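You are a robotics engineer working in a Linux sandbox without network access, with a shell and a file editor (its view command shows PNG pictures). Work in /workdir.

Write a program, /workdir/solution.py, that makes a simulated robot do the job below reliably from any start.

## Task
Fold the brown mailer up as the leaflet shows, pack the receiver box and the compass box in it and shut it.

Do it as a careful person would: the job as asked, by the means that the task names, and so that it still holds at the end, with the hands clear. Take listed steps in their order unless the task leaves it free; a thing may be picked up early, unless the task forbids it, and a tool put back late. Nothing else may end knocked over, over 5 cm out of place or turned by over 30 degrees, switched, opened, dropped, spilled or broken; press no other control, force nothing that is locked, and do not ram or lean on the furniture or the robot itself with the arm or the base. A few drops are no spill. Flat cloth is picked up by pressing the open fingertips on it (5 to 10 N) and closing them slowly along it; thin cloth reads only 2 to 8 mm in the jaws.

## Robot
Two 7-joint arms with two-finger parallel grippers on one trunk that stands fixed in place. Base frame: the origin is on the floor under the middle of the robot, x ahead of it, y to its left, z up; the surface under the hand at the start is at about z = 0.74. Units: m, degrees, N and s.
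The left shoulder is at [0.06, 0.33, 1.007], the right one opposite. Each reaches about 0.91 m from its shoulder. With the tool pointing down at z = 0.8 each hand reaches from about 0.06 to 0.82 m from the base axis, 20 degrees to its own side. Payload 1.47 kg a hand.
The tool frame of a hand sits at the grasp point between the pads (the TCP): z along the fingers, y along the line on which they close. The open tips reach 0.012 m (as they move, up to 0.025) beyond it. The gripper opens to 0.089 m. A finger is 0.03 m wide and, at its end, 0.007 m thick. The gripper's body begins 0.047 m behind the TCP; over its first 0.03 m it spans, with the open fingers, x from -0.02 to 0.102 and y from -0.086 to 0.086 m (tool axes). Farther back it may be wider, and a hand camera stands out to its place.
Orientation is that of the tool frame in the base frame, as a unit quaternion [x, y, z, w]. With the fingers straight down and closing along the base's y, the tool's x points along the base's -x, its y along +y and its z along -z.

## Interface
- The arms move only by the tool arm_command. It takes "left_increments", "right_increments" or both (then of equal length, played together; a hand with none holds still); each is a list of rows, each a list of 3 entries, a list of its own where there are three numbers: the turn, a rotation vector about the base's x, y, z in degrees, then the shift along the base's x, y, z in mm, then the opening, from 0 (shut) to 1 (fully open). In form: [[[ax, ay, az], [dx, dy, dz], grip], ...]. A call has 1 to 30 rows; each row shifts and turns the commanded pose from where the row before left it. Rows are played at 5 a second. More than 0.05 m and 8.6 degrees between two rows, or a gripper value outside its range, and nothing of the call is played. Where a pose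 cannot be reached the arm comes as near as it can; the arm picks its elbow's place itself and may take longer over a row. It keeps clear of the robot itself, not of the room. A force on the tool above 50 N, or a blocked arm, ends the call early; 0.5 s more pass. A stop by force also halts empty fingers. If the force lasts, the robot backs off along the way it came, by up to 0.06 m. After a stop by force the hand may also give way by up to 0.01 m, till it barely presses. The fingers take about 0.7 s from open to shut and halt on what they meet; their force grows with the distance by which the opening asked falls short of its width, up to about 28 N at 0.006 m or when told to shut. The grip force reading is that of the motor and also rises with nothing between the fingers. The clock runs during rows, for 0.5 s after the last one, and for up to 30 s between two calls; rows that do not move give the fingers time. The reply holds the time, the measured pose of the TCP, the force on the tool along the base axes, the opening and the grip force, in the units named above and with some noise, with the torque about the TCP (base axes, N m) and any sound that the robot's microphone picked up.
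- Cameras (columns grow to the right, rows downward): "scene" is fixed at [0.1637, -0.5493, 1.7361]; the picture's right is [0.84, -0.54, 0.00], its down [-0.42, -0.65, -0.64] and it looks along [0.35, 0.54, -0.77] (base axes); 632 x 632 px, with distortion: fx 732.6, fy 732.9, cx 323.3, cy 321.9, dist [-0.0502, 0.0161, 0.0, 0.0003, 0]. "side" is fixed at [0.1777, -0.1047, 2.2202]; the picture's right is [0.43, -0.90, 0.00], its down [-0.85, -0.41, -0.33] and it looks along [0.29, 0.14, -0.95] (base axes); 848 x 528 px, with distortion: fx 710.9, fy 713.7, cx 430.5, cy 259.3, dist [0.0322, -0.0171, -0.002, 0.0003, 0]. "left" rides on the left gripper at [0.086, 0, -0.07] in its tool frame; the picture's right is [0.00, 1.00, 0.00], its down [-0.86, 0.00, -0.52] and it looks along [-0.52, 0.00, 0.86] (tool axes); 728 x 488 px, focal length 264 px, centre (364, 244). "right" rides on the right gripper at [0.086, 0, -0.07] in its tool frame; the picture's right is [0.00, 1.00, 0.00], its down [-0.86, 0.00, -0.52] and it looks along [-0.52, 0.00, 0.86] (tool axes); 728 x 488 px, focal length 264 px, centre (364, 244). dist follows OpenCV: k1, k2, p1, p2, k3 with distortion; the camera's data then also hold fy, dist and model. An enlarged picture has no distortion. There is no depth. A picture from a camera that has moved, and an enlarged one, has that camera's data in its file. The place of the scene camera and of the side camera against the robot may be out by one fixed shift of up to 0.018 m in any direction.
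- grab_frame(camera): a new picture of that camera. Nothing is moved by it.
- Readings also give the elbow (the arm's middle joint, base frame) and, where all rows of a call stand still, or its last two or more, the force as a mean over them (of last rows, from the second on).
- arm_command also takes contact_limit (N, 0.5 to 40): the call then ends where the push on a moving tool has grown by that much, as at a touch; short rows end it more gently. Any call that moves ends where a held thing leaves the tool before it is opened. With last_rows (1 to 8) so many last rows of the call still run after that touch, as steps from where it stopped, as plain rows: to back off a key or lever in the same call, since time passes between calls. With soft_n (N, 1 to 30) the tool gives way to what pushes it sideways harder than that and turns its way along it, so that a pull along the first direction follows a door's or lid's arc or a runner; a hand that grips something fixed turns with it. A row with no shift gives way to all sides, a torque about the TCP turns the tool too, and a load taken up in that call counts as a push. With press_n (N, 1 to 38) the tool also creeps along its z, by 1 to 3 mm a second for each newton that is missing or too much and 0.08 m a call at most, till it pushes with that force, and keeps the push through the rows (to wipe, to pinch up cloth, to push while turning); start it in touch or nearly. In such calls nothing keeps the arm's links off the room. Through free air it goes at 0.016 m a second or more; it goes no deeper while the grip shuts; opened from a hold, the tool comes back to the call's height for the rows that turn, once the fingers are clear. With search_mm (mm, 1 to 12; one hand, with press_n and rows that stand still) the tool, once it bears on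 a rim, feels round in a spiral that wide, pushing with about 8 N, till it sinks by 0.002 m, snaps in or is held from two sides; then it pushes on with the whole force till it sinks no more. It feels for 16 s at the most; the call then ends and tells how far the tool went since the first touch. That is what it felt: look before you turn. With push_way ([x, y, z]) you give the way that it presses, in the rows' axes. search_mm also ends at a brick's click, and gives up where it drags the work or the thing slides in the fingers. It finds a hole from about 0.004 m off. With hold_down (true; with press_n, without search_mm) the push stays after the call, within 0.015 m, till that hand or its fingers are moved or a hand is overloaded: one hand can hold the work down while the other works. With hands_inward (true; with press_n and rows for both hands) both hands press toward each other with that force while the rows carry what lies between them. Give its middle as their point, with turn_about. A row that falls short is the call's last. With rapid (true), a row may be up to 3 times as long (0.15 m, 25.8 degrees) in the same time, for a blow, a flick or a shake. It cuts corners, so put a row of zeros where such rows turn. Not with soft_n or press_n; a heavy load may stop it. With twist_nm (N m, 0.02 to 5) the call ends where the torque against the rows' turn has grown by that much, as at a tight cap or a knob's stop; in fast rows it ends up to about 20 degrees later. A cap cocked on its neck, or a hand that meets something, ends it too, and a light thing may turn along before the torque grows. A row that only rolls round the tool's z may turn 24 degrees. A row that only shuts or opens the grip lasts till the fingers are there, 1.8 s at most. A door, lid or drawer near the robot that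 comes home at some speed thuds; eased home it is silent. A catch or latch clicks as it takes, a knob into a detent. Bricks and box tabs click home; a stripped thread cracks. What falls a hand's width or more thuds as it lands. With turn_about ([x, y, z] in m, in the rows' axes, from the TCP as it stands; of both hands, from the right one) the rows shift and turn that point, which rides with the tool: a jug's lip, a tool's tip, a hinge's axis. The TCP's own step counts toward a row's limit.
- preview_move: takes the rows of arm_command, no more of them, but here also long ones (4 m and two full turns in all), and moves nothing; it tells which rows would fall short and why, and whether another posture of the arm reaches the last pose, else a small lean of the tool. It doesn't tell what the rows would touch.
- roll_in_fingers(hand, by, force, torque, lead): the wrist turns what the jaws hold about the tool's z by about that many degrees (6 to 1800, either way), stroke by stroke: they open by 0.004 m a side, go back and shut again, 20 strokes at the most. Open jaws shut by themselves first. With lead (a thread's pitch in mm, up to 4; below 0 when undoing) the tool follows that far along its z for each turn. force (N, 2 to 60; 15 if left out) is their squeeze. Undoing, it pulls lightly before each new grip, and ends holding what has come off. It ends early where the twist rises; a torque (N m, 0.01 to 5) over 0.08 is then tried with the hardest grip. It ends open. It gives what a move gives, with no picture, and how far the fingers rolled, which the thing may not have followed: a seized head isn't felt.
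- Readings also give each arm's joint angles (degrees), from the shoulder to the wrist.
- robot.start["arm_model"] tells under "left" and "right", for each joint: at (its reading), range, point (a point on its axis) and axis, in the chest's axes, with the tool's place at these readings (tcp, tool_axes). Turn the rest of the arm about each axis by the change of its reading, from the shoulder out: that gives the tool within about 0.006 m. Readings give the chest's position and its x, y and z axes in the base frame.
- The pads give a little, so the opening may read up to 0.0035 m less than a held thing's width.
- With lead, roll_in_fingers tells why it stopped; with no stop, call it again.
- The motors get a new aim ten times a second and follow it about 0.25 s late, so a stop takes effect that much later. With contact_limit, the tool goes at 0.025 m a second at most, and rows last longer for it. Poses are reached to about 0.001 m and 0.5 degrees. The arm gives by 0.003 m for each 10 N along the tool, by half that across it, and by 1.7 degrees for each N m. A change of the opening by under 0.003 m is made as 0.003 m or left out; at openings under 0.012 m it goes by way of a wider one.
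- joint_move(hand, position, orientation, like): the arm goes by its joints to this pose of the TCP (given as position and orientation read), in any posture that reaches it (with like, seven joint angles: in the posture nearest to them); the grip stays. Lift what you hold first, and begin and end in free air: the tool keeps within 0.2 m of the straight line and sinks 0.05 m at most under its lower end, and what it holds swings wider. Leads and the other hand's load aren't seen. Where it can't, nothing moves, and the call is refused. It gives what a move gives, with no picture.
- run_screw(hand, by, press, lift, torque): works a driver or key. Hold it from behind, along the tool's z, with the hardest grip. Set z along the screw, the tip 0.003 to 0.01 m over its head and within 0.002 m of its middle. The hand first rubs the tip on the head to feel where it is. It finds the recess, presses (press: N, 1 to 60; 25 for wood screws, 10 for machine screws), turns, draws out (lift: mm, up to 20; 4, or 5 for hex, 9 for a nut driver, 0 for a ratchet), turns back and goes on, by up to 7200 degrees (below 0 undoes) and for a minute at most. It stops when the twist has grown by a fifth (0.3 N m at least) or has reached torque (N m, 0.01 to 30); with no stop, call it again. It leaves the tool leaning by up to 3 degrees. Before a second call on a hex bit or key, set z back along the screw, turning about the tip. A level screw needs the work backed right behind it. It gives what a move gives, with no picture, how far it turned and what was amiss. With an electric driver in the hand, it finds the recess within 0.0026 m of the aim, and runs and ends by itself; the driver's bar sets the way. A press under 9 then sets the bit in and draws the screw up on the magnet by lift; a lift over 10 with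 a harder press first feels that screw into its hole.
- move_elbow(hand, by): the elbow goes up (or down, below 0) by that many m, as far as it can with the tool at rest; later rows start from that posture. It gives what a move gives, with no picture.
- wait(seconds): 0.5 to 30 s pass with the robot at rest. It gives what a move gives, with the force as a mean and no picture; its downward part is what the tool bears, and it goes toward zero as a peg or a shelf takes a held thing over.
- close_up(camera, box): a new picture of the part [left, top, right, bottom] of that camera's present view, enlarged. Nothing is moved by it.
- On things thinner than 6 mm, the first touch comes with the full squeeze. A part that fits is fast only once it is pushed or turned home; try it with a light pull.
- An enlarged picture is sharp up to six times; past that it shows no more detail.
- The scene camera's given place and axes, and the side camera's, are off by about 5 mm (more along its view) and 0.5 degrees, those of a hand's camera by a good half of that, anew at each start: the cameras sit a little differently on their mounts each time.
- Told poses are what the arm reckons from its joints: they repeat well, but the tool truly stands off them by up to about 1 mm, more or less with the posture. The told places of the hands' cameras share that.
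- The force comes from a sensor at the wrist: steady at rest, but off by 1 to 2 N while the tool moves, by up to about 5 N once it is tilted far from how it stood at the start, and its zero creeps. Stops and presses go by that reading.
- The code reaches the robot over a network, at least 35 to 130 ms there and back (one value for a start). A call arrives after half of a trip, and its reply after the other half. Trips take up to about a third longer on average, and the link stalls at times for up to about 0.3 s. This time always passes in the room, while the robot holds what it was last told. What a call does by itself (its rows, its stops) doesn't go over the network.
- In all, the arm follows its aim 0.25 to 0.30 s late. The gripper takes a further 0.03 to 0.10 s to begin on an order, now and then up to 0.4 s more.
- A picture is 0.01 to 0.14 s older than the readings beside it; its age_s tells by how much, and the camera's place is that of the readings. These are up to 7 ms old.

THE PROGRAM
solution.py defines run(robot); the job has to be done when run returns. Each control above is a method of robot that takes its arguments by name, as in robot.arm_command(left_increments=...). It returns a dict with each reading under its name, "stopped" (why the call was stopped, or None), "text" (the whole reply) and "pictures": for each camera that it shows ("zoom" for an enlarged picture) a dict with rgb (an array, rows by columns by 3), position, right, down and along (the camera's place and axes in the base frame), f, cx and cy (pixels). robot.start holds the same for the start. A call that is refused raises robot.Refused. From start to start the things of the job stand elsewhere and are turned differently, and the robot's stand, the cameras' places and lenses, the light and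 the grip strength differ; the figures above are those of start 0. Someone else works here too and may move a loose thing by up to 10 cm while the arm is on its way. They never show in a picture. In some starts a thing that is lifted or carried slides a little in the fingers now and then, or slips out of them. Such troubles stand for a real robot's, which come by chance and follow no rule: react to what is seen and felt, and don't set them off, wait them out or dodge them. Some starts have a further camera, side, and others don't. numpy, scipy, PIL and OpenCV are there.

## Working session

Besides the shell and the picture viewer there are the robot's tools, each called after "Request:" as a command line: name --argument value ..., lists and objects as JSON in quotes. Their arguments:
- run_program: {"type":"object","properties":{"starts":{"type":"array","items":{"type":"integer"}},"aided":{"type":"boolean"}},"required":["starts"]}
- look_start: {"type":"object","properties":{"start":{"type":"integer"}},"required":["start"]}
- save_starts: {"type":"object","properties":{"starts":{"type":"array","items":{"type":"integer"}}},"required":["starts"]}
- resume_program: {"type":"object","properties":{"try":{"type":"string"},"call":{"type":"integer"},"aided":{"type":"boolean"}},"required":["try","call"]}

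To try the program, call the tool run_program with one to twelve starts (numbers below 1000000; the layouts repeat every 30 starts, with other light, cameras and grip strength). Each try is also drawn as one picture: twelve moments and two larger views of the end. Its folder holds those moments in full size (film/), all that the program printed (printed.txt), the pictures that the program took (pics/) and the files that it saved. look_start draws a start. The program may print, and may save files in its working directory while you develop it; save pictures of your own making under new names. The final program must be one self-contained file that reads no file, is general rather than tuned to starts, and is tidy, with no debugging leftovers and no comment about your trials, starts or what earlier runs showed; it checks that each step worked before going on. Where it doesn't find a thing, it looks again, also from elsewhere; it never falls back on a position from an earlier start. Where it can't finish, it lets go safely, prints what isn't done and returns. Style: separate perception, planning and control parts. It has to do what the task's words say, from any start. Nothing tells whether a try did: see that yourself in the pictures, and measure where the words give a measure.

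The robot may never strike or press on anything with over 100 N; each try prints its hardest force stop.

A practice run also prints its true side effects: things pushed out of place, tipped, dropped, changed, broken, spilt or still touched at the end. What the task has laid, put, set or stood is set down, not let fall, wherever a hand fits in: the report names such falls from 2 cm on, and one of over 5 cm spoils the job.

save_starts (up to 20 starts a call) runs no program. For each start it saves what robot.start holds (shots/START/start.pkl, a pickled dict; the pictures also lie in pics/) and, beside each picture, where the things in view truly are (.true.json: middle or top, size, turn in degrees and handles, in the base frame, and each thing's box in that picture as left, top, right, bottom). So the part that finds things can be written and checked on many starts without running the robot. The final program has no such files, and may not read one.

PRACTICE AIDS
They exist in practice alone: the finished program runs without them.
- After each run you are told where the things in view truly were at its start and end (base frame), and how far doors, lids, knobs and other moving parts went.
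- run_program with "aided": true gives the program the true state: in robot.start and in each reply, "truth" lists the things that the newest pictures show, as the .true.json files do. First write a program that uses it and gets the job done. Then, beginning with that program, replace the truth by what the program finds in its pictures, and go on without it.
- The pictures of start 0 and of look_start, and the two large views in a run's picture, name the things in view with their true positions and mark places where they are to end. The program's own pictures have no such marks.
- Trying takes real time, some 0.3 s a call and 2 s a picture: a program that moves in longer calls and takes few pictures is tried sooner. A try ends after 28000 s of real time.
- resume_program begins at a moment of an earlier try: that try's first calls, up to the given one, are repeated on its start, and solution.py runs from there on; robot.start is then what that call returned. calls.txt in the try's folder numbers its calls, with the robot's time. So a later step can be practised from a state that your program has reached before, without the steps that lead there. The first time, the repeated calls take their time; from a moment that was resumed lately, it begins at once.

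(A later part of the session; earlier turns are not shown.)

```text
truly, at the end (base frame, m): brown mailer middle [0.522, 0.002, 0.741], turned -91.0 degrees; receiver box middle [0.52, 0.036, 0.751], turned 179.0 degrees; brown mailer inside top [0.526, 0.002, 0.743], turned -91.0 degrees; compass box middle [0.515, -0.029, 0.751], turned 178.0 degrees; brown mailer left wall top middle [0.524, 0.093, 0.801], turned to 87.9 degrees (shut 90.0, open 0.0); brown mailer right wall top middle [0.52, -0.088, 0.801], turned to 88.1 degrees (shut 90.0, open 0.0); brown mailer left front ear middle [0.492, 0.093, 0.77], turned to 89.5 degrees (shut 90.0, open 0.0); brown mailer right front ear middle [0.488, -0.087, 0.77], turned to 89.5 degrees (shut 90.0, open 0.0); brown mailer left outer wall middle [0.524, 0.096, 0.771], turned to 89.5 degrees (shut 90.0, open 0.0); brown mailer right outer wall middle [0.519, -0.091, 0.771], turned to 89.5 degrees (shut 90.0, open 0.0); brown mailer left inner wall middle [0.523, 0.089, 0.772], turned to 91.4 degrees (shut 90.0, open 0.0); brown mailer left lid wing middle [0.524, 0.085, 0.777], turned to 88.9 degrees (shut 90.0, open 0.0); brown mailer right inner wall middle [0.52, -0.084, 0.772], turned to 91.2 degrees (shut 90.0, open 0.0); brown mailer right lid wing middle [0.52, -0.08, 0.777], turned to 88.9 degrees (shut 90.0, open 0.0); brown mailer right back ear middle [0.55, -0.088, 0.769], turned to 89.5 degrees (shut 90.0, open 0.0); brown mailer left back ear middle [0.554, 0.092, 0.769], turned to 89.5 degrees (shut 90.0, open 0.0)
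truly, parts that move: brown mailer left inner wall turns from 90 (shut) to 0 (open) degrees: 0 at the start, 0 to 108.4 on the way, 91.4 at the end; brown mailer left wall top turns from 90 (shut) to 0 (open) degrees: -0 at the start, -0 to 99.1 on the way, 87.9 at the end; brown mailer left front ear turns from 90 (shut) to 0 (open) degrees: -0 at the start, -9.1 to 151.2 on the way, 89.5 at the end; brown mailer left outer wall turns from 90 (shut) to 0 (open) degrees: -0 at the start, -0 to 94 on the way, 89.5 at the end; brown mailer tuck flap turns from 90 (shut) to 0 (open) degrees: -0 at the start, -0.2 to 111.9 on the way, 89 at the end; brown mailer left lid wing turns from 90 (shut) to 0 (open) degrees: 0 at the start, -21.6 to 145.1 on the way, 88.9 at the end; brown mailer lid turns from 90 (shut) to 0 (open) degrees: -0 at the start, -2.6 to 90.6 on the way, 90.6 at the end; brown mailer left back ear turns from 90 (shut) to 0 (open) degrees: 0 at the start, -13.8 to 150.8 on the way, 89.5 at the end
DONE BW=91 FW=89 LBE=90 LFE=90 LIW=91 LLW=89 LOW=90 LWT=88 lid=91 RBE=90 RFE=90 RIW=91 RLW=89 ROW=90 RWT=88 TF=89
real 1689 s, cpu 65

start 32: the program ran to its end; ended at 1348 s after 595 calls; force stops 0; side effects: none; picture: runs/061_start32/film.png
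truly, at the start (base frame, m): brown mailer middle [0.466, 0.052, 0.741], turned -82.0 degrees; receiver box middle [0.56, 0.307, 0.748], turned -95.0 degrees; brown mailer inside top [0.47, 0.053, 0.743], turned -82.0 degrees; compass box middle [0.498, -0.348, 0.748], turned -112.0 degrees; brown mailer right inner wall middle [0.492, -0.134, 0.741], turned to 0.0 degrees (shut 90.0, open 0.0); brown mailer right wall top middle [0.487, -0.102, 0.741], turned to 0.0 degrees (shut 90.0, open 0.0); brown mailer right front ear middle [0.398, -0.074, 0.741], turned to -0.0 degrees (shut 90.0, open 0.0); brown mailer right outer wall middle [0.483, -0.07, 0.741], turned to -0.0 degrees (shut 90.0, open 0.0); brown mailer left wall top middle [0.444, 0.206, 0.741], turned to 0.0 degrees (shut 90.0, open 0.0); brown mailer left inner wall middle [0.439, 0.238, 0.741], turned to 0.0 degrees (shut 90.0, open 0.0); brown mailer right back ear middle [0.566, -0.05, 0.741], turned to 0.0 degrees (shut 90.0, open 0.0); brown mailer left outer wall middle [0.448, 0.174, 0.741], turned to -0.0 degrees (shut 90.0, open 0.0); brown mailer left front ear middle [0.366, 0.154, 0.741], turned to -0.0 degrees (shut 90.0, open 0.0); brown mailer left back ear middle [0.533, 0.178, 0.741], turned to 0.0 degrees (shut 90.0, open 0.0); brown mailer front wall middle [0.381, 0.04, 0.741], turned to 0.0 degrees (shut 90.0, open 0.0); brown mailer back wall middle [0.551, 0.064, 0.741], turned to -0.0 degrees (shut 90.0, open 0.0)
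truly, at the end (base frame, m): brown mailer middle [0.507, 0.003, 0.741], turned -89.0 degrees; receiver box middle [0.504, 0.038, 0.751], turned -179.0 degrees; brown mailer inside top [0.511, 0.003, 0.743], turned -89.0 degrees; compass box middle [0.505, -0.027, 0.751], turned 0.0 degrees; brown mailer left wall top middle [0.506, 0.093, 0.801], turned to 87.0 degrees (shut 90.0, open 0.0); brown mailer right wall top middle [0.508, -0.088, 0.801], turned to 89.3 degrees (shut 90.0, open 0.0); brown mailer left front ear middle [0.474, 0.092, 0.77], turned to 89.5 degrees (shut 90.0, open 0.0); brown mailer left outer wall middle [0.506, 0.096, 0.771], turned to 89.5 degrees (shut 90.0, open 0.0); brown mailer right front ear middle [0.476, -0.088, 0.77], turned to 89.5 degrees (shut 90.0, open 0.0); brown mailer right outer wall middle [0.508, -0.091, 0.771], turned to 89.5 degrees (shut 90.0, open 0.0); ball bearing middle [0.695, -0.555, 0.763], turned -90.0 degrees; brown mailer left inner wall middle [0.506, 0.089, 0.772], turned to 92.3 degrees (shut 90.0, open 0.0); brown mailer left lid wing middle [0.506, 0.085, 0.777], turned to 89.0 degrees (shut 90.0, open 0.0); brown mailer right inner wall middle [0.508, -0.084, 0.772], turned to 90.0 degrees (shut 90.0, open 0.0); brown mailer right lid wing middle [0.509, -0.08, 0.777], turned to 89.0 degrees (shut 90.0, open 0.0); brown mailer left back ear middle [0.537, 0.093, 0.769], turned to 89.5 degrees (shut 90.0, open 0.0)
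truly, parts that move: brown mailer right inner wall turns from 90 (shut) to 0 (open) degrees: 0 at the start, 0 to 105.6 on the way, 90 at the end; brown mailer right wall top turns from 90 (shut) to 0 (open) degrees: 0 at the start, -0.8 to 98.6 on the way, 89.3 at the end; brown mailer right front ear turns from 90 (shut) to 0 (open) degrees: -0 at the start, -13.3 to 153.2 on the way, 89.5 at the end; brown mailer right outer wall turns from 90 (shut) to 0 (open) degrees: -0 at the start, -0 to 90.4 on the way, 89.5 at the end; brown mailer left wall top turns from 90 (shut) to 0 (open) degrees: 0 at the start, 0 to 99.3 on the way, 87 at the end; brown mailer left inner wall turns from 90 (shut) to 0 (open) degrees: 0 at the start, 0 to 108.8 on the way, 92.3 at the end; brown mailer right back ear turns from 90 (shut) to 0 (open) degrees: 0 at the start, -13.9 to 150.4 on the way, 89.5 at the end; brown mailer left outer wall turns from 90 (shut) to 0 (open) degrees: -0 at the start, -0 to 93.8 on the way, 89.5 at the end
DONE BW=91 FW=89 LBE=90 LFE=90 LIW=92 LLW=89 LOW=90 LWT=87 lid=91 RBE=90 RFE=90 RIW=90 RLW=89 ROW=90 RWT=89 TF=88
real 1656 s, cpu 64

start 33: the program ran to its end; ended at 1378 s after 617 calls; force stops 0; side effects: none; picture: runs/061_start33/film.png
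truly, at the start (base frame, m): brown mailer middle [0.595, 0.07, 0.741], turned 0.0 degrees; receiver box middle [0.636, 0.391, 0.748], turned -109.0 degrees; brown mailer inside top [0.595, 0.074, 0.743], turned 0.0 degrees; compass box middle [0.596, -0.22, 0.748], turned 111.0 degrees; brown mailer left front ear middle [0.48, -0.015, 0.741], turned to -0.0 degrees (shut 90.0, open 0.0); brown mailer left lid wing middle [0.491, 0.241, 0.741], turned to 0.0 degrees (shut 90.0, open 0.0); brown mailer front wall middle [0.595, -0.016, 0.741], turned to 0.0 degrees (shut 90.0, open 0.0); brown mailer left back ear middle [0.48, 0.155, 0.741], turned to 0.0 degrees (shut 90.0, open 0.0); brown mailer left wall top middle [0.439, 0.07, 0.741], turned to -0.0 degrees (shut 90.0, open 0.0); brown mailer left outer wall middle [0.472, 0.07, 0.741], turned to -0.0 degrees (shut 90.0, open 0.0); brown mailer left inner wall middle [0.407, 0.07, 0.741], turned to -0.0 degrees (shut 90.0, open 0.0); brown mailer lid middle [0.595, 0.24, 0.741], turned to -0.0 degrees (shut 90.0, open 0.0); brown mailer tuck flap middle [0.595, 0.321, 0.741], turned to -0.0 degrees (shut 90.0, open 0.0); brown mailer back wall middle [0.595, 0.156, 0.741], turned to -0.0 degrees (shut 90.0, open 0.0); brown mailer right front ear middle [0.71, -0.015, 0.741], turned to -0.0 degrees (shut 90.0, open 0.0); brown mailer right outer wall middle [0.718, 0.07, 0.741], turned to -0.0 degrees (shut 90.0, open 0.0)
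truly, at the end (base frame, m): brown mailer middle [0.526, -0.006, 0.741], turned -89.0 degrees; receiver box middle [0.526, 0.03, 0.751], turned -179.0 degrees; brown mailer inside top [0.53, -0.006, 0.743], turned -89.0 degrees; compass box middle [0.527, -0.038, 0.751], turned -180.0 degrees; brown mailer right wall top middle [0.526, -0.097, 0.801], turned to 88.0 degrees (shut 90.0, open 0.0); brown mailer left wall top middle [0.525, 0.084, 0.801], turned to 87.2 degrees (shut 90.0, open 0.0); brown mailer right front ear middle [0.494, -0.097, 0.77], turned to 89.5 degrees (shut 90.0, open 0.0); brown mailer right outer wall middle [0.526, -0.1, 0.771], turned to 89.5 degrees (shut 90.0, open 0.0); brown mailer left front ear middle [0.493, 0.083, 0.77], turned to 89.5 degrees (shut 90.0, open 0.0); brown mailer right inner wall middle [0.526, -0.093, 0.772], turned to 91.3 degrees (shut 90.0, open 0.0); brown mailer right lid wing middle [0.527, -0.089, 0.777], turned to 89.0 degrees (shut 90.0, open 0.0); brown mailer left outer wall middle [0.525, 0.087, 0.771], turned to 89.5 degrees (shut 90.0, open 0.0); brown mailer left inner wall middle [0.525, 0.08, 0.772], turned to 92.1 degrees (shut 90.0, open 0.0); brown mailer right back ear middle [0.557, -0.096, 0.769], turned to 89.5 degrees (shut 90.0, open 0.0); brown mailer left lid wing middle [0.525, 0.076, 0.777], turned to 89.0 degrees (shut 90.0, open 0.0); brown mailer left back ear middle [0.556, 0.084, 0.769], turned to 89.5 degrees (shut 90.0, open 0.0)
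truly, parts that move: brown mailer left front ear turns from 90 (shut) to 0 (open) degrees: -0 at the start, -13.6 to 152 on the way, 89.5 at the end; brown mailer left lid wing turns from 90 (shut) to 0 (open) degrees: 0 at the start, -24.3 to 147.1 on the way, 89 at the end; brown mailer front wall turns from 90 (shut) to 0 (open) degrees: 0 at the start, 0 to 141.4 on the way, 89.2 at the end; brown mailer left back ear turns from 90 (shut) to 0 (open) degrees: 0 at the start, -14.4 to 150.9 on the way, 89.5 at the end; brown mailer left wall top turns from 90 (shut) to 0 (open) degrees: -0 at the start, -0 to 99 on the way, 87.2 at the end; brown mailer left outer wall turns from 90 (shut) to 0 (open) degrees: -0 at the start, -0 to 93.9 on the way, 89.5 at the end; brown mailer left inner wall turns from 90 (shut) to 0 (open) degrees: -0 at the start, -0 to 109.4 on the way, 92.1 at the end; brown mailer lid turns from 90 (shut) to 0 (open) degrees: -0 at the start, -2.4 to 91.2 on the way, 91.2 at the end
DONE BW=91 FW=89 LBE=90 LFE=90 LIW=92 LLW=89 LOW=90 LWT=87 lid=91 RBE=90 RFE=90 RIW=91 RLW=89 ROW=90 RWT=88 TF=88
real 1757 s, cpu 74

start 34: the program ran to its end; ended at 1357 s after 597 calls; force stops 0; side effects: none; picture: runs/061_start34/film.png
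truly, at the start (base frame, m): brown mailer middle [0.495, 0.07, 0.741], turned 0.0 degrees; receiver box middle [0.524, 0.414, 0.748], turned -170.0 degrees; brown mailer inside top [0.495, 0.074, 0.743], turned 0.0 degrees; compass box middle [0.507, -0.2, 0.748], turned 0.0 degrees; brown mailer lid middle [0.495, 0.241, 0.741], turned to -0.0 degrees (shut 90.0, open 0.0); brown mailer left lid wing middle [0.391, 0.241, 0.741], turned to 0.0 degrees (shut 90.0, open 0.0); brown mailer tuck flap middle [0.495, 0.321, 0.741], turned to -0.0 degrees (shut 90.0, open 0.0); brown mailer back wall middle [0.495, 0.156, 0.741], turned to -0.0 degrees (shut 90.0, open 0.0); brown mailer left back ear middle [0.38, 0.155, 0.741], turned to 0.0 degrees (shut 90.0, open 0.0); brown mailer front wall middle [0.495, -0.016, 0.741], turned to 0.0 degrees (shut 90.0, open 0.0); brown mailer right lid wing middle [0.599, 0.242, 0.741], turned to 0.0 degrees (shut 90.0, open 0.0); brown mailer left front ear middle [0.38, -0.015, 0.741], turned to -0.0 degrees (shut 90.0, open 0.0); brown mailer right back ear middle [0.61, 0.155, 0.741], turned to 0.0 degrees (shut 90.0, open 0.0); brown mailer right front ear middle [0.61, -0.014, 0.741], turned to -0.0 degrees (shut 90.0, open 0.0); brown mailer left outer wall middle [0.372, 0.07, 0.741], turned to -0.0 degrees (shut 90.0, open 0.0); brown mailer left wall top middle [0.339, 0.07, 0.741], turned to -0.0 degrees (shut 90.0, open 0.0)
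truly, at the end (base frame, m): brown mailer middle [0.508, 0.0, 0.741], turned -91.0 degrees; receiver box middle [0.505, 0.033, 0.751], turned 0.0 degrees; brown mailer inside top [0.512, 0.0, 0.743], turned -91.0 degrees; compass box middle [0.506, -0.033, 0.751], turned 179.0 degrees; ball bearing middle [0.695, -0.455, 0.763], turned -90.0 degrees; brown mailer right wall top middle [0.506, -0.09, 0.801], turned to 89.4 degrees (shut 90.0, open 0.0); brown mailer left wall top middle [0.509, 0.09, 0.801], turned to 87.4 degrees (shut 90.0, open 0.0); brown mailer left front ear middle [0.477, 0.091, 0.77], turned to 89.5 degrees (shut 90.0, open 0.0); brown mailer right front ear middle [0.474, -0.09, 0.77], turned to 89.5 degrees (shut 90.0, open 0.0); brown mailer right outer wall middle [0.506, -0.094, 0.771], turned to 89.5 degrees (shut 90.0, open 0.0); brown mailer left outer wall middle [0.509, 0.093, 0.771], turned to 89.5 degrees (shut 90.0, open 0.0); ball bearing middle [0.695, -0.56, 0.763], turned -90.0 degrees; brown mailer right inner wall middle [0.506, -0.086, 0.772], turned to 89.9 degrees (shut 90.0, open 0.0); brown mailer left inner wall middle [0.509, 0.086, 0.772], turned to 91.9 degrees (shut 90.0, open 0.0); brown mailer right lid wing middle [0.507, -0.082, 0.777], turned to 89.0 degrees (shut 90.0, open 0.0); brown mailer left lid wing middle [0.509, 0.082, 0.777], turned to 89.0 degrees (shut 90.0, open 0.0)
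truly, parts that move: brown mailer lid turns from 90 (shut) to 0 (open) degrees: -0 at the start, -2.6 to 91.2 on the way, 91.2 at the end; brown mailer left lid wing turns from 90 (shut) to 0 (open) degrees: 0 at the start, -21 to 144.6 on the way, 89 at the end; brown mailer tuck flap turns from 90 (shut) to 0 (open) degrees: -0 at the start, -0.9 to 113 on the way, 88.4 at the end; brown mailer back wall turns from 90 (shut) to 0 (open) degrees: -0 at the start, -0 to 142.4 on the way, 91.2 at the end; brown mailer left back ear turns from 90 (shut) to 0 (open) degrees: 0 at the start, -13.2 to 148.5 on the way, 89.5 at the end; brown mailer front wall turns from 90 (shut) to 0 (open) degrees: 0 at the start, 0 to 142.4 on the way, 89.2 at the end; brown mailer right lid wing turns from 90 (shut) to 0 (open) degrees: 0 at the start, 0 to 147.2 on the way, 89 at the end; brown mailer left front ear turns from 90 (shut) to 0 (open) degrees: -0 at the start, -16.9 to 152.1 on the way, 89.5 at the end
DONE BW=91 FW=89 LBE=90 LFE=90 LIW=92 LLW=89 LOW=90 LWT=87 lid=91 RBE=90 RFE=90 RIW=90 RLW=89 ROW=90 RWT=89 TF=88
real 1742 s, cpu 65

start 36: the program ran to its end; ended at 1392 s after 621 calls; force stops 0; side effects: none; picture: runs/061_start36/film.png
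truly, at the start (base frame, m): brown mailer middle [0.591, 0.005, 0.741], turned -18.0 degrees; receiver box middle [0.593, 0.323, 0.748], turned 38.0 degrees; brown mailer inside top [0.592, 0.009, 0.743], turned -18.0 degrees; compass box middle [0.647, -0.309, 0.748], turned 20.0 degrees; brown mailer left lid wing middle [0.546, 0.2, 0.741], turned to 0.0 degrees (shut 90.0, open 0.0); brown mailer lid middle [0.644, 0.167, 0.741], turned to -0.0 degrees (shut 90.0, open 0.0); brown mailer tuck flap middle [0.669, 0.244, 0.741], turned to -0.0 degrees (shut 90.0, open 0.0); brown mailer left back ear middle [0.508, 0.121, 0.741], turned to 0.0 degrees (shut 90.0, open 0.0); brown mailer back wall middle [0.618, 0.087, 0.741], turned to -0.0 degrees (shut 90.0, open 0.0); brown mailer right lid wing middle [0.743, 0.136, 0.741], turned to 0.0 degrees (shut 90.0, open 0.0); brown mailer left outer wall middle [0.474, 0.044, 0.741], turned to -0.0 degrees (shut 90.0, open 0.0); brown mailer left wall top middle [0.443, 0.054, 0.741], turned to -0.0 degrees (shut 90.0, open 0.0); brown mailer right back ear middle [0.726, 0.05, 0.741], turned to 0.0 degrees (shut 90.0, open 0.0); brown mailer left inner wall middle [0.412, 0.064, 0.741], turned to -0.0 degrees (shut 90.0, open 0.0); brown mailer right outer wall middle [0.708, -0.033, 0.741], turned to -0.0 degrees (shut 90.0, open 0.0); brown mailer left front ear middle [0.455, -0.039, 0.741], turned to -0.0 degrees (shut 90.0, open 0.0)
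truly, at the end (base frame, m): brown mailer middle [0.536, 0.05, 0.741], turned -89.0 degrees; receiver box middle [0.535, 0.085, 0.751], turned 1.0 degrees; brown mailer inside top [0.54, 0.05, 0.743], turned -89.0 degrees; compass box middle [0.536, 0.019, 0.751], turned 180.0 degrees; brown mailer left wall top middle [0.535, 0.141, 0.801], turned to 87.8 degrees (shut 90.0, open 0.0); brown mailer left front ear middle [0.503, 0.14, 0.77], turned to 89.5 degrees (shut 90.0, open 0.0); brown mailer left outer wall middle [0.534, 0.144, 0.771], turned to 89.5 degrees (shut 90.0, open 0.0); brown mailer left inner wall middle [0.535, 0.137, 0.772], turned to 91.5 degrees (shut 90.0, open 0.0); brown mailer left lid wing middle [0.535, 0.133, 0.777], turned to 89.0 degrees (shut 90.0, open 0.0); brown mailer left back ear middle [0.565, 0.141, 0.769], turned to 89.5 degrees (shut 90.0, open 0.0); brown mailer lid middle [0.536, 0.05, 0.798], turned to 91.2 degrees (shut 90.0, open 0.0); brown mailer front wall middle [0.479, 0.05, 0.771], turned to 89.2 degrees (shut 90.0, open 0.0); brown mailer tuck flap middle [0.482, 0.05, 0.77], turned to 88.4 degrees (shut 90.0, open 0.0); brown mailer right wall top middle [0.537, -0.04, 0.801], turned to 87.4 degrees (shut 90.0, open 0.0); brown mailer right front ear middle [0.505, -0.04, 0.77], turned to 89.5 degrees (shut 90.0, open 0.0); brown mailer right outer wall middle [0.537, -0.043, 0.771], turned to 89.5 degrees (shut 90.0, open 0.0)
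truly, parts that move: brown mailer left lid wing turns from 90 (shut) to 0 (open) degrees: 0 at the start, -22.4 to 147.4 on the way, 89 at the end; brown mailer lid turns from 90 (shut) to 0 (open) degrees: -0 at the start, -2.4 to 91.2 on the way, 91.2 at the end; brown mailer tuck flap turns from 90 (shut) to 0 (open) degrees: -0 at the start, -0.4 to 114.5 on the way, 88.4 at the end; brown mailer left back ear turns from 90 (shut) to 0 (open) degrees: 0 at the start, -13.4 to 149.3 on the way, 89.5 at the end; brown mailer back wall turns from 90 (shut) to 0 (open) degrees: -0 at the start, -0 to 142.5 on the way, 91.2 at the end; brown mailer right lid wing turns from 90 (shut) to 0 (open) degrees: 0 at the start, 0 to 148.1 on the way, 89 at the end; brown mailer left outer wall turns from 90 (shut) to 0 (open) degrees: -0 at the start, -0 to 94.3 on the way, 89.5 at the end; brown mailer left wall top turns from 90 (shut) to 0 (open) degrees: -0 at the start, -0 to 97.7 on the way, 87.8 at the end
DONE BW=91 FW=89 LBE=90 LFE=90 LIW=92 LLW=89 LOW=90 LWT=88 lid=91 RBE=90 RFE=90 RIW=92 RLW=89 ROW=90 RWT=87 TF=88
real 1697 s, cpu 72

start 37: the program ran to its end; ended at 1404 s after 636 calls; force stops 0; side effects: none; picture: runs/061_start37/film.png
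truly, at the start (base frame, m): brown mailer middle [0.607, 0.014, 0.741], turned 37.0 degrees; receiver box middle [0.599, 0.399, 0.748], turned -52.0 degrees; brown mailer inside top [0.605, 0.017, 0.743], turned 37.0 degrees; compass box middle [0.611, -0.216, 0.748], turned 125.0 degrees; brown mailer tuck flap middle [0.457, 0.215, 0.741], turned to -0.0 degrees (shut 90.0, open 0.0); brown mailer lid middle [0.505, 0.15, 0.741], turned to -0.0 degrees (shut 90.0, open 0.0); brown mailer right lid wing middle [0.587, 0.213, 0.741], turned to 0.0 degrees (shut 90.0, open 0.0); brown mailer back wall middle [0.555, 0.083, 0.741], turned to -0.0 degrees (shut 90.0, open 0.0); brown mailer left lid wing middle [0.421, 0.089, 0.741], turned to 0.0 degrees (shut 90.0, open 0.0); brown mailer right back ear middle [0.648, 0.151, 0.741], turned to 0.0 degrees (shut 90.0, open 0.0); brown mailer left inner wall middle [0.456, -0.099, 0.741], turned to 0.0 degrees (shut 90.0, open 0.0); brown mailer left wall top middle [0.482, -0.08, 0.741], turned to 0.0 degrees (shut 90.0, open 0.0); brown mailer left back ear middle [0.464, 0.013, 0.741], turned to 0.0 degrees (shut 90.0, open 0.0); brown mailer left outer wall middle [0.509, -0.06, 0.741], turned to -0.0 degrees (shut 90.0, open 0.0); brown mailer left front ear middle [0.566, -0.123, 0.741], turned to -0.0 degrees (shut 90.0, open 0.0); brown mailer right outer wall middle [0.706, 0.088, 0.741], turned to -0.0 degrees (shut 90.0, open 0.0)
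truly, at the end (base frame, m): brown mailer middle [0.525, -0.002, 0.741], turned -90.0 degrees; receiver box middle [0.526, 0.033, 0.751], turned 180.0 degrees; brown mailer inside top [0.529, -0.002, 0.743], turned -90.0 degrees; compass box middle [0.525, -0.031, 0.751], turned 180.0 degrees; brown mailer right wall top middle [0.524, -0.092, 0.801], turned to 89.9 degrees (shut 90.0, open 0.0); brown mailer left wall top middle [0.526, 0.088, 0.801], turned to 88.5 degrees (shut 90.0, open 0.0); brown mailer right front ear middle [0.493, -0.092, 0.77], turned to 89.5 degrees (shut 90.0, open 0.0); brown mailer left front ear middle [0.494, 0.088, 0.77], turned to 89.5 degrees (shut 90.0, open 0.0); brown mailer right outer wall middle [0.524, -0.095, 0.771], turned to 89.5 degrees (shut 90.0, open 0.0); brown mailer left outer wall middle [0.526, 0.092, 0.771], turned to 89.5 degrees (shut 90.0, open 0.0); brown mailer right inner wall middle [0.525, -0.088, 0.772], turned to 89.4 degrees (shut 90.0, open 0.0); brown mailer right lid wing middle [0.525, -0.084, 0.777], turned to 89.0 degrees (shut 90.0, open 0.0); brown mailer left inner wall middle [0.526, 0.084, 0.772], turned to 90.8 degrees (shut 90.0, open 0.0); brown mailer left lid wing middle [0.526, 0.08, 0.777], turned to 89.0 degrees (shut 90.0, open 0.0); brown mailer right back ear middle [0.555, -0.092, 0.769], turned to 89.5 degrees (shut 90.0, open 0.0); brown mailer left back ear middle [0.557, 0.088, 0.769], turned to 89.5 degrees (shut 90.0, open 0.0)
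truly, parts that move: brown mailer tuck flap turns from 90 (shut) to 0 (open) degrees: -0 at the start, -0.3 to 113 on the way, 88.4 at the end; brown mailer lid turns from 90 (shut) to 0 (open) degrees: -0 at the start, -3.1 to 91.2 on the way, 91.2 at the end; brown mailer right lid wing turns from 90 (shut) to 0 (open) degrees: 0 at the start, 0 to 149.1 on the way, 89 at the end; brown mailer back wall turns from 90 (shut) to 0 (open) degrees: -0 at the start, -0 to 142.6 on the way, 91.2 at the end; brown mailer left lid wing turns from 90 (shut) to 0 (open) degrees: 0 at the start, -22.1 to 145.9 on the way, 89 at the end; brown mailer right back ear turns from 90 (shut) to 0 (open) degrees: 0 at the start, -13.6 to 153.8 on the way, 89.5 at the end; brown mailer left inner wall turns from 90 (shut) to 0 (open) degrees: 0 at the start, 0 to 108.8 on the way, 90.8 at the end; brown mailer left wall top turns from 90 (shut) to 0 (open) degrees: 0 at the start, 0 to 98.8 on the way, 88.5 at the end
Trying to pack the receiver box: the receiver box slipped out.
DONE BW=91 FW=89 LBE=90 LFE=90 LIW=91 LLW=89 LOW=90 LWT=88 lid=91 RBE=90 RFE=90 RIW=89 RLW=89 ROW=90 RWT=90 TF=88
real 1683 s, cpu 74

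start 38: the program ran to its end; ended at 1443 s after 635 calls; force stops 0; side effects: none; picture: runs/061_start38/film.png
truly, at the start (base frame, m): brown mailer middle [0.611, 0.083, 0.741], turned 1.0 degrees; receiver box middle [0.669, 0.42, 0.748], turned -138.0 degrees; brown mailer inside top [0.611, 0.087, 0.743], turned 1.0 degrees; compass box middle [0.643, -0.175, 0.748], turned 21.0 degrees; brown mailer left front ear middle [0.498, -0.004, 0.741], turned to -0.0 degrees (shut 90.0, open 0.0); brown mailer left wall top middle [0.455, 0.08, 0.741], turned to -0.0 degrees (shut 90.0, open 0.0); brown mailer left inner wall middle [0.423, 0.079, 0.741], turned to -0.0 degrees (shut 90.0, open 0.0); brown mailer left outer wall middle [0.488, 0.08, 0.741], turned to -0.0 degrees (shut 90.0, open 0.0); brown mailer front wall middle [0.613, -0.003, 0.741], turned to 0.0 degrees (shut 90.0, open 0.0); brown mailer left back ear middle [0.494, 0.165, 0.741], turned to 0.0 degrees (shut 90.0, open 0.0); brown mailer right front ear middle [0.727, 0.001, 0.741], turned to -0.0 degrees (shut 90.0, open 0.0); brown mailer back wall middle [0.609, 0.169, 0.741], turned to -0.0 degrees (shut 90.0, open 0.0)
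truly, at the end (base frame, m): brown mailer middle [0.52, -0.003, 0.741], turned -94.0 degrees; receiver box middle [0.522, 0.035, 0.751], turned 176.0 degrees; brown mailer inside top [0.524, -0.003, 0.743], turned -94.0 degrees; compass box middle [0.516, -0.033, 0.751], turned 175.0 degrees; brown mailer right wall top middle [0.514, -0.093, 0.8], turned to 91.4 degrees (shut 90.0, open 0.0); brown mailer left wall top middle [0.527, 0.087, 0.801], turned to 87.6 degrees (shut 90.0, open 0.0); brown mailer right front ear middle [0.482, -0.09, 0.77], turned to 89.5 degrees (shut 90.0, open 0.0); brown mailer right outer wall middle [0.514, -0.096, 0.771], turned to 89.5 degrees (shut 90.0, open 0.0); brown mailer left front ear middle [0.495, 0.09, 0.77], turned to 89.5 degrees (shut 90.0, open 0.0); brown mailer right inner wall middle [0.514, -0.089, 0.771], turned to 87.9 degrees (shut 90.0, open 0.0); brown mailer right lid wing middle [0.515, -0.085, 0.777], turned to 89.0 degrees (shut 90.0, open 0.0); brown mailer left outer wall middle [0.527, 0.091, 0.771], turned to 89.5 degrees (shut 90.0, open 0.0); brown mailer right back ear middle [0.545, -0.095, 0.769], turned to 89.5 degrees (shut 90.0, open 0.0); brown mailer left inner wall middle [0.526, 0.084, 0.772], turned to 91.7 degrees (shut 90.0, open 0.0); brown mailer left lid wing middle [0.527, 0.08, 0.777], turned to 89.0 degrees (shut 90.0, open 0.0); brown mailer left back ear middle [0.558, 0.085, 0.769], turned to 89.5 degrees (shut 90.0, open 0.0)
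truly, parts that move: brown mailer left front ear turns from 90 (shut) to 0 (open) degrees: -0 at the start, -13.4 to 149.4 on the way, 89.5 at the end; brown mailer left wall top turns from 90 (shut) to 0 (open) degrees: -0 at the start, -0 to 99.1 on the way, 87.6 at the end; brown mailer left inner wall turns from 90 (shut) to 0 (open) degrees: -0 at the start, -0 to 108 on the way, 91.7 at the end; brown mailer left outer wall turns from 90 (shut) to 0 (open) degrees: -0 at the start, -0 to 93.9 on the way, 89.5 at the end; brown mailer front wall turns from 90 (shut) to 0 (open) degrees: 0 at the start, 0 to 141.3 on the way, 89.4 at the end; brown mailer left back ear turns from 90 (shut) to 0 (open) degrees: 0 at the start, -12.5 to 150.5 on the way, 89.5 at the end; brown mailer right front ear turns from 90 (shut) to 0 (open) degrees: -0 at the start, -13.4 to 150.1 on the way, 89.5 at the end; brown mailer back wall turns from 90 (shut) to 0 (open) degrees: -0 at the start, -0 to 142.1 on the way, 90.9 at the end
Trying to shut the lid: the lid stands at 53 degrees.
DONE BW=91 FW=89 LBE=90 LFE=90 LIW=92 LLW=89 LOW=90 LWT=88 lid=92 RBE=90 RFE=90 RIW=88 RLW=89 ROW=90 RWT=91 TF=88
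real 1756 s, cpu 70

start 39: the program ran to its end; ended at 1380 s after 595 calls; force stops 0; side effects: none; picture: runs/061_start39/film.png
truly, at the start (base frame, m): brown mailer middle [0.562, -0.048, 0.741], turned 21.0 degrees; receiver box middle [0.587, 0.32, 0.748], turned -157.0 degrees; brown mailer inside top [0.561, -0.045, 0.743], turned 21.0 degrees; compass box middle [0.606, -0.241, 0.748], turned -11.0 degrees; brown mailer front wall middle [0.592, -0.129, 0.741], turned to 0.0 degrees (shut 90.0, open 0.0); brown mailer left front ear middle [0.485, -0.168, 0.741], turned to -0.0 degrees (shut 90.0, open 0.0); brown mailer tuck flap middle [0.474, 0.187, 0.741], turned to -0.0 degrees (shut 90.0, open 0.0); brown mailer lid middle [0.502, 0.111, 0.741], turned to -0.0 degrees (shut 90.0, open 0.0); brown mailer left lid wing middle [0.405, 0.075, 0.741], turned to 0.0 degrees (shut 90.0, open 0.0); brown mailer right front ear middle [0.7, -0.087, 0.741], turned to -0.0 degrees (shut 90.0, open 0.0); brown mailer left outer wall middle [0.447, -0.092, 0.741], turned to -0.0 degrees (shut 90.0, open 0.0); brown mailer back wall middle [0.532, 0.032, 0.741], turned to -0.0 degrees (shut 90.0, open 0.0); brown mailer left back ear middle [0.425, -0.01, 0.741], turned to 0.0 degrees (shut 90.0, open 0.0); brown mailer left wall top middle [0.416, -0.103, 0.741], turned to -0.0 degrees (shut 90.0, open 0.0); brown mailer right lid wing middle [0.599, 0.148, 0.741], turned to 0.0 degrees (shut 90.0, open 0.0); brown mailer left inner wall middle [0.386, -0.115, 0.741], turned to -0.0 degrees (shut 90.0, open 0.0)
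truly, at the end (base frame, m): brown mailer middle [0.51, -0.027, 0.741], turned -91.0 degrees; receiver box middle [0.509, 0.009, 0.751], turned 179.0 degrees; brown mailer inside top [0.514, -0.027, 0.743], turned -91.0 degrees; compass box middle [0.508, -0.058, 0.751], turned 179.0 degrees; brown mailer right wall top middle [0.508, -0.117, 0.8], turned to 90.7 degrees (shut 90.0, open 0.0); brown mailer right front ear middle [0.476, -0.116, 0.77], turned to 89.5 degrees (shut 90.0, open 0.0); brown mailer right outer wall middle [0.508, -0.12, 0.771], turned to 89.5 degrees (shut 90.0, open 0.0); brown mailer right inner wall middle [0.508, -0.113, 0.771], turned to 88.6 degrees (shut 90.0, open 0.0); brown mailer right lid wing middle [0.509, -0.109, 0.777], turned to 89.0 degrees (shut 90.0, open 0.0); brown mailer right back ear middle [0.539, -0.118, 0.769], turned to 89.5 degrees (shut 90.0, open 0.0); brown mailer left wall top middle [0.512, 0.063, 0.801], turned to 88.5 degrees (shut 90.0, open 0.0); brown mailer left front ear middle [0.48, 0.064, 0.77], turned to 89.5 degrees (shut 90.0, open 0.0); brown mailer left outer wall middle [0.512, 0.067, 0.771], turned to 89.5 degrees (shut 90.0, open 0.0); ball bearing middle [0.745, -0.505, 0.763], turned -90.0 degrees; brown mailer left inner wall middle [0.512, 0.06, 0.772], turned to 90.8 degrees (shut 90.0, open 0.0); brown mailer left lid wing middle [0.512, 0.056, 0.777], turned to 89.0 degrees (shut 90.0, open 0.0)
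truly, parts that move: brown mailer front wall turns from 90 (shut) to 0 (open) degrees: 0 at the start, 0 to 140.4 on the way, 89.2 at the end; brown mailer left front ear turns from 90 (shut) to 0 (open) degrees: -0 at the start, -11.6 to 150.7 on the way, 89.5 at the end; brown mailer tuck flap turns from 90 (shut) to 0 (open) degrees: -0 at the start, -0.5 to 114.1 on the way, 88.4 at the end; brown mailer lid turns from 90 (shut) to 0 (open) degrees: -0 at the start, -2.2 to 91.2 on the way, 91.2 at the end; brown mailer left lid wing turns from 90 (shut) to 0 (open) degrees: 0 at the start, -22.8 to 144.9 on the way, 89 at the end; brown mailer right front ear turns from 90 (shut) to 0 (open) degrees: -0 at the start, -11.6 to 152.4 on the way, 89.5 at the end; brown mailer left outer wall turns from 90 (shut) to 0 (open) degrees: -0 at the start, -0 to 93.6 on the way, 89.5 at the end; brown mailer back wall turns from 90 (shut) to 0 (open) degrees: -0 at the start, -0 to 142.7 on the way, 91.2 at the end
DONE BW=91 FW=89 LBE=90 LFE=90 LIW=91 LLW=89 LOW=90 LWT=88 lid=91 RBE=90 RFE=90 RIW=89 RLW=89 ROW=90 RWT=91 TF=88
real 1672 s, cpu 70

start 42: the program ran to its end; ended at 1354 s after 610 calls; force stops 0; side effects: none; picture: runs/061_start42/film.png
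truly, at the start (base frame, m): brown mailer middle [0.577, -0.116, 0.741], turned 31.0 degrees; receiver box middle [0.644, 0.324, 0.748], turned -11.0 degrees; brown mailer inside top [0.574, -0.112, 0.743], turned 31.0 degrees; compass box middle [0.599, -0.392, 0.748], turned 44.0 degrees; brown mailer left front ear middle [0.523, -0.248, 0.741], turned to -0.0 degrees (shut 90.0, open 0.0); brown mailer tuck flap middle [0.446, 0.099, 0.741], turned to -0.0 degrees (shut 90.0, open 0.0); brown mailer front wall middle [0.621, -0.189, 0.741], turned to 0.0 degrees (shut 90.0, open 0.0); brown mailer left outer wall middle [0.471, -0.18, 0.741], turned to -0.0 degrees (shut 90.0, open 0.0); brown mailer lid middle [0.488, 0.03, 0.741], turned to -0.0 degrees (shut 90.0, open 0.0); brown mailer left wall top middle [0.443, -0.197, 0.741], turned to -0.0 degrees (shut 90.0, open 0.0); brown mailer left inner wall middle [0.416, -0.214, 0.741], turned to -0.0 degrees (shut 90.0, open 0.0); brown mailer right lid wing middle [0.576, 0.085, 0.741], turned to 0.0 degrees (shut 90.0, open 0.0); brown mailer left lid wing middle [0.399, -0.023, 0.741], turned to 0.0 degrees (shut 90.0, open 0.0); brown mailer back wall middle [0.532, -0.042, 0.741], turned to -0.0 degrees (shut 90.0, open 0.0); brown mailer left back ear middle [0.434, -0.103, 0.741], turned to 0.0 degrees (shut 90.0, open 0.0); brown mailer right front ear middle [0.719, -0.128, 0.741], turned to -0.0 degrees (shut 90.0, open 0.0)
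truly, at the end (base frame, m): brown mailer middle [0.522, -0.024, 0.741], turned -93.0 degrees; receiver box middle [0.522, 0.01, 0.751], turned 178.0 degrees; brown mailer inside top [0.526, -0.024, 0.743], turned -93.0 degrees; compass box middle [0.521, -0.055, 0.751], turned 176.0 degrees; brown mailer right wall top middle [0.518, -0.114, 0.801], turned to 88.6 degrees (shut 90.0, open 0.0); brown mailer right front ear middle [0.486, -0.112, 0.77], turned to 89.5 degrees (shut 90.0, open 0.0); brown mailer right outer wall middle [0.518, -0.117, 0.771], turned to 89.5 degrees (shut 90.0, open 0.0); brown mailer right inner wall middle [0.518, -0.11, 0.772], turned to 90.7 degrees (shut 90.0, open 0.0); brown mailer right lid wing middle [0.519, -0.106, 0.777], turned to 89.0 degrees (shut 90.0, open 0.0); brown mailer right back ear middle [0.549, -0.115, 0.769], turned to 89.5 degrees (shut 90.0, open 0.0); brown mailer left wall top middle [0.527, 0.066, 0.801], turned to 88.6 degrees (shut 90.0, open 0.0); brown mailer left front ear middle [0.495, 0.068, 0.77], turned to 89.5 degrees (shut 90.0, open 0.0); brown mailer left outer wall middle [0.527, 0.07, 0.771], turned to 89.5 degrees (shut 90.0, open 0.0); brown mailer left inner wall middle [0.527, 0.063, 0.772], turned to 90.7 degrees (shut 90.0, open 0.0); brown mailer left lid wing middle [0.527, 0.059, 0.777], turned to 89.0 degrees (shut 90.0, open 0.0); brown mailer left back ear middle [0.558, 0.065, 0.769], turned to 89.5 degrees (shut 90.0, open 0.0)
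truly, parts that move: brown mailer left front ear turns from 90 (shut) to 0 (open) degrees: -0 at the start, -8.8 to 153.3 on the way, 89.5 at the end; brown mailer tuck flap turns from 90 (shut) to 0 (open) degrees: -0 at the start, -0.9 to 119.9 on the way, 88.4 at the end; brown mailer front wall turns from 90 (shut) to 0 (open) degrees: 0 at the start, 0 to 139.1 on the way, 89.2 at the end; brown mailer left outer wall turns from 90 (shut) to 0 (open) degrees: -0 at the start, -0 to 93.9 on the way, 89.5 at the end; brown mailer lid turns from 90 (shut) to 0 (open) degrees: -0 at the start, -2.4 to 91.1 on the way, 91.1 at the end; brown mailer left wall top turns from 90 (shut) to 0 (open) degrees: -0 at the start, -0 to 98.9 on the way, 88.6 at the end; brown mailer left inner wall turns from 90 (shut) to 0 (open) degrees: -0 at the start, -0 to 107 on the way, 90.7 at the end; brown mailer right lid wing turns from 90 (shut) to 0 (open) degrees: 0 at the start, 0 to 146.2 on the way, 89 at the end
Trying to pack the compass box: the compass box slipped out.
DONE BW=91 FW=89 LBE=90 LFE=90 LIW=91 LLW=89 LOW=90 LWT=89 lid=91 RBE=90 RFE=90 RIW=91 RLW=89 ROW=90 RWT=89 TF=88
real 1656 s, cpu 68

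start 44: the program ran to its end; ended at 1189 s after 534 calls; force stops 0; side effects: none; picture: runs/061_start44/film.png
truly, at the start (base frame, m): brown mailer middle [0.543, 0.124, 0.741], turned -56.0 degrees; receiver box middle [0.531, 0.391, 0.748], turned -152.0 degrees; brown mailer inside top [0.547, 0.127, 0.743], turned -56.0 degrees; compass box middle [0.55, -0.223, 0.748], turned -30.0 degrees; brown mailer right front ear middle [0.537, -0.018, 0.741], turned to -0.0 degrees (shut 90.0, open 0.0); brown mailer front wall middle [0.472, 0.076, 0.741], turned to 0.0 degrees (shut 90.0, open 0.0); brown mailer left inner wall middle [0.438, 0.28, 0.741], turned to 0.0 degrees (shut 90.0, open 0.0); brown mailer left wall top middle [0.456, 0.254, 0.741], turned to 0.0 degrees (shut 90.0, open 0.0); brown mailer left front ear middle [0.409, 0.172, 0.741], turned to -0.0 degrees (shut 90.0, open 0.0); brown mailer left outer wall middle [0.474, 0.226, 0.741], turned to -0.0 degrees (shut 90.0, open 0.0); brown mailer right outer wall middle [0.612, 0.022, 0.741], turned to -0.0 degrees (shut 90.0, open 0.0); brown mailer right wall top middle [0.63, -0.005, 0.741], turned to 0.0 degrees (shut 90.0, open 0.0); brown mailer right inner wall middle [0.648, -0.032, 0.741], turned to 0.0 degrees (shut 90.0, open 0.0); brown mailer left back ear middle [0.549, 0.267, 0.741], turned to 0.0 degrees (shut 90.0, open 0.0); brown mailer right back ear middle [0.678, 0.076, 0.741], turned to 0.0 degrees (shut 90.0, open 0.0); brown mailer back wall middle [0.615, 0.172, 0.741], turned to -0.0 degrees (shut 90.0, open 0.0)
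truly, at the end (base frame, m): brown mailer middle [0.52, -0.004, 0.741], turned -91.0 degrees; receiver box middle [0.551, 0.184, 0.748], turned -154.0 degrees; brown mailer inside top [0.524, -0.004, 0.743], turned -91.0 degrees; compass box middle [0.688, -0.237, 0.748], turned -30.0 degrees; brown mailer right lid wing middle [0.576, -0.108, 0.856], turned to 0.4 degrees (shut 90.0, open 0.0); ball bearing middle [0.695, -0.455, 0.763], turned -90.0 degrees; brown mailer left lid wing middle [0.578, 0.099, 0.856], turned to 2.7 degrees (shut 90.0, open 0.0); brown mailer right wall top middle [0.518, -0.094, 0.801], turned to 90.0 degrees (shut 90.0, open 0.0); brown mailer left wall top middle [0.522, 0.087, 0.801], turned to 87.4 degrees (shut 90.0, open 0.0); brown mailer right front ear middle [0.487, -0.093, 0.77], turned to 89.5 degrees (shut 90.0, open 0.0); brown mailer right outer wall middle [0.518, -0.097, 0.771], turned to 89.5 degrees (shut 90.0, open 0.0); brown mailer left front ear middle [0.49, 0.087, 0.77], turned to 89.5 degrees (shut 90.0, open 0.0); brown mailer left outer wall middle [0.522, 0.09, 0.771], turned to 89.5 degrees (shut 90.0, open 0.0); ball bearing middle [0.695, -0.56, 0.763], turned -90.0 degrees; brown mailer right inner wall middle [0.519, -0.09, 0.772], turned to 89.3 degrees (shut 90.0, open 0.0); brown mailer left inner wall middle [0.522, 0.083, 0.772], turned to 91.9 degrees (shut 90.0, open 0.0)
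truly, parts that move: brown mailer right front ear turns from 90 (shut) to 0 (open) degrees: -0 at the start, -21.6 to 151.7 on the way, 89.5 at the end; brown mailer front wall turns from 90 (shut) to 0 (open) degrees: 0 at the start, 0 to 144.1 on the way, 89.5 at the end; brown mailer left inner wall turns from 90 (shut) to 0 (open) degrees: 0 at the start, -0.1 to 109.2 on the way, 91.9 at the end; brown mailer left wall top turns from 90 (shut) to 0 (open) degrees: 0 at the start, -0.1 to 97.8 on the way, 87.4 at the end; brown mailer left front ear turns from 90 (shut) to 0 (open) degrees: -0 at the start, -21.6 to 150.9 on the way, 89.5 at the end; brown mailer left outer wall turns from 90 (shut) to 0 (open) degrees: -0 at the start, -2.1 to 90.4 on the way, 89.5 at the end; brown mailer right outer wall turns from 90 (shut) to 0 (open) degrees: -0 at the start, -0 to 90.4 on the way, 89.5 at the end; brown mailer right wall top turns from 90 (shut) to 0 (open) degrees: 0 at the start, -0.7 to 99.4 on the way, 90 at the end
Trying to pack the receiver box: the receiver box slipped out.
Trying to pack the receiver box: the left jaws shut to 0.0 mm.
Trying to pack the receiver box: the left hand was stopped: stopped in row 3 (left hand): the force on the tool changed by as much as was asked; the commanded pose now lies on the row's line, as far along as the tool got.
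Trying to pack the receiver box: the left hand was stopped: stopped in row 4 (left hand): the force on the tool changed by as much as was asked; the commanded pose now lies on the row's line, as far along as the tool got.
TROUBLE [534] gave up
real 1403 s, cpu 67
```

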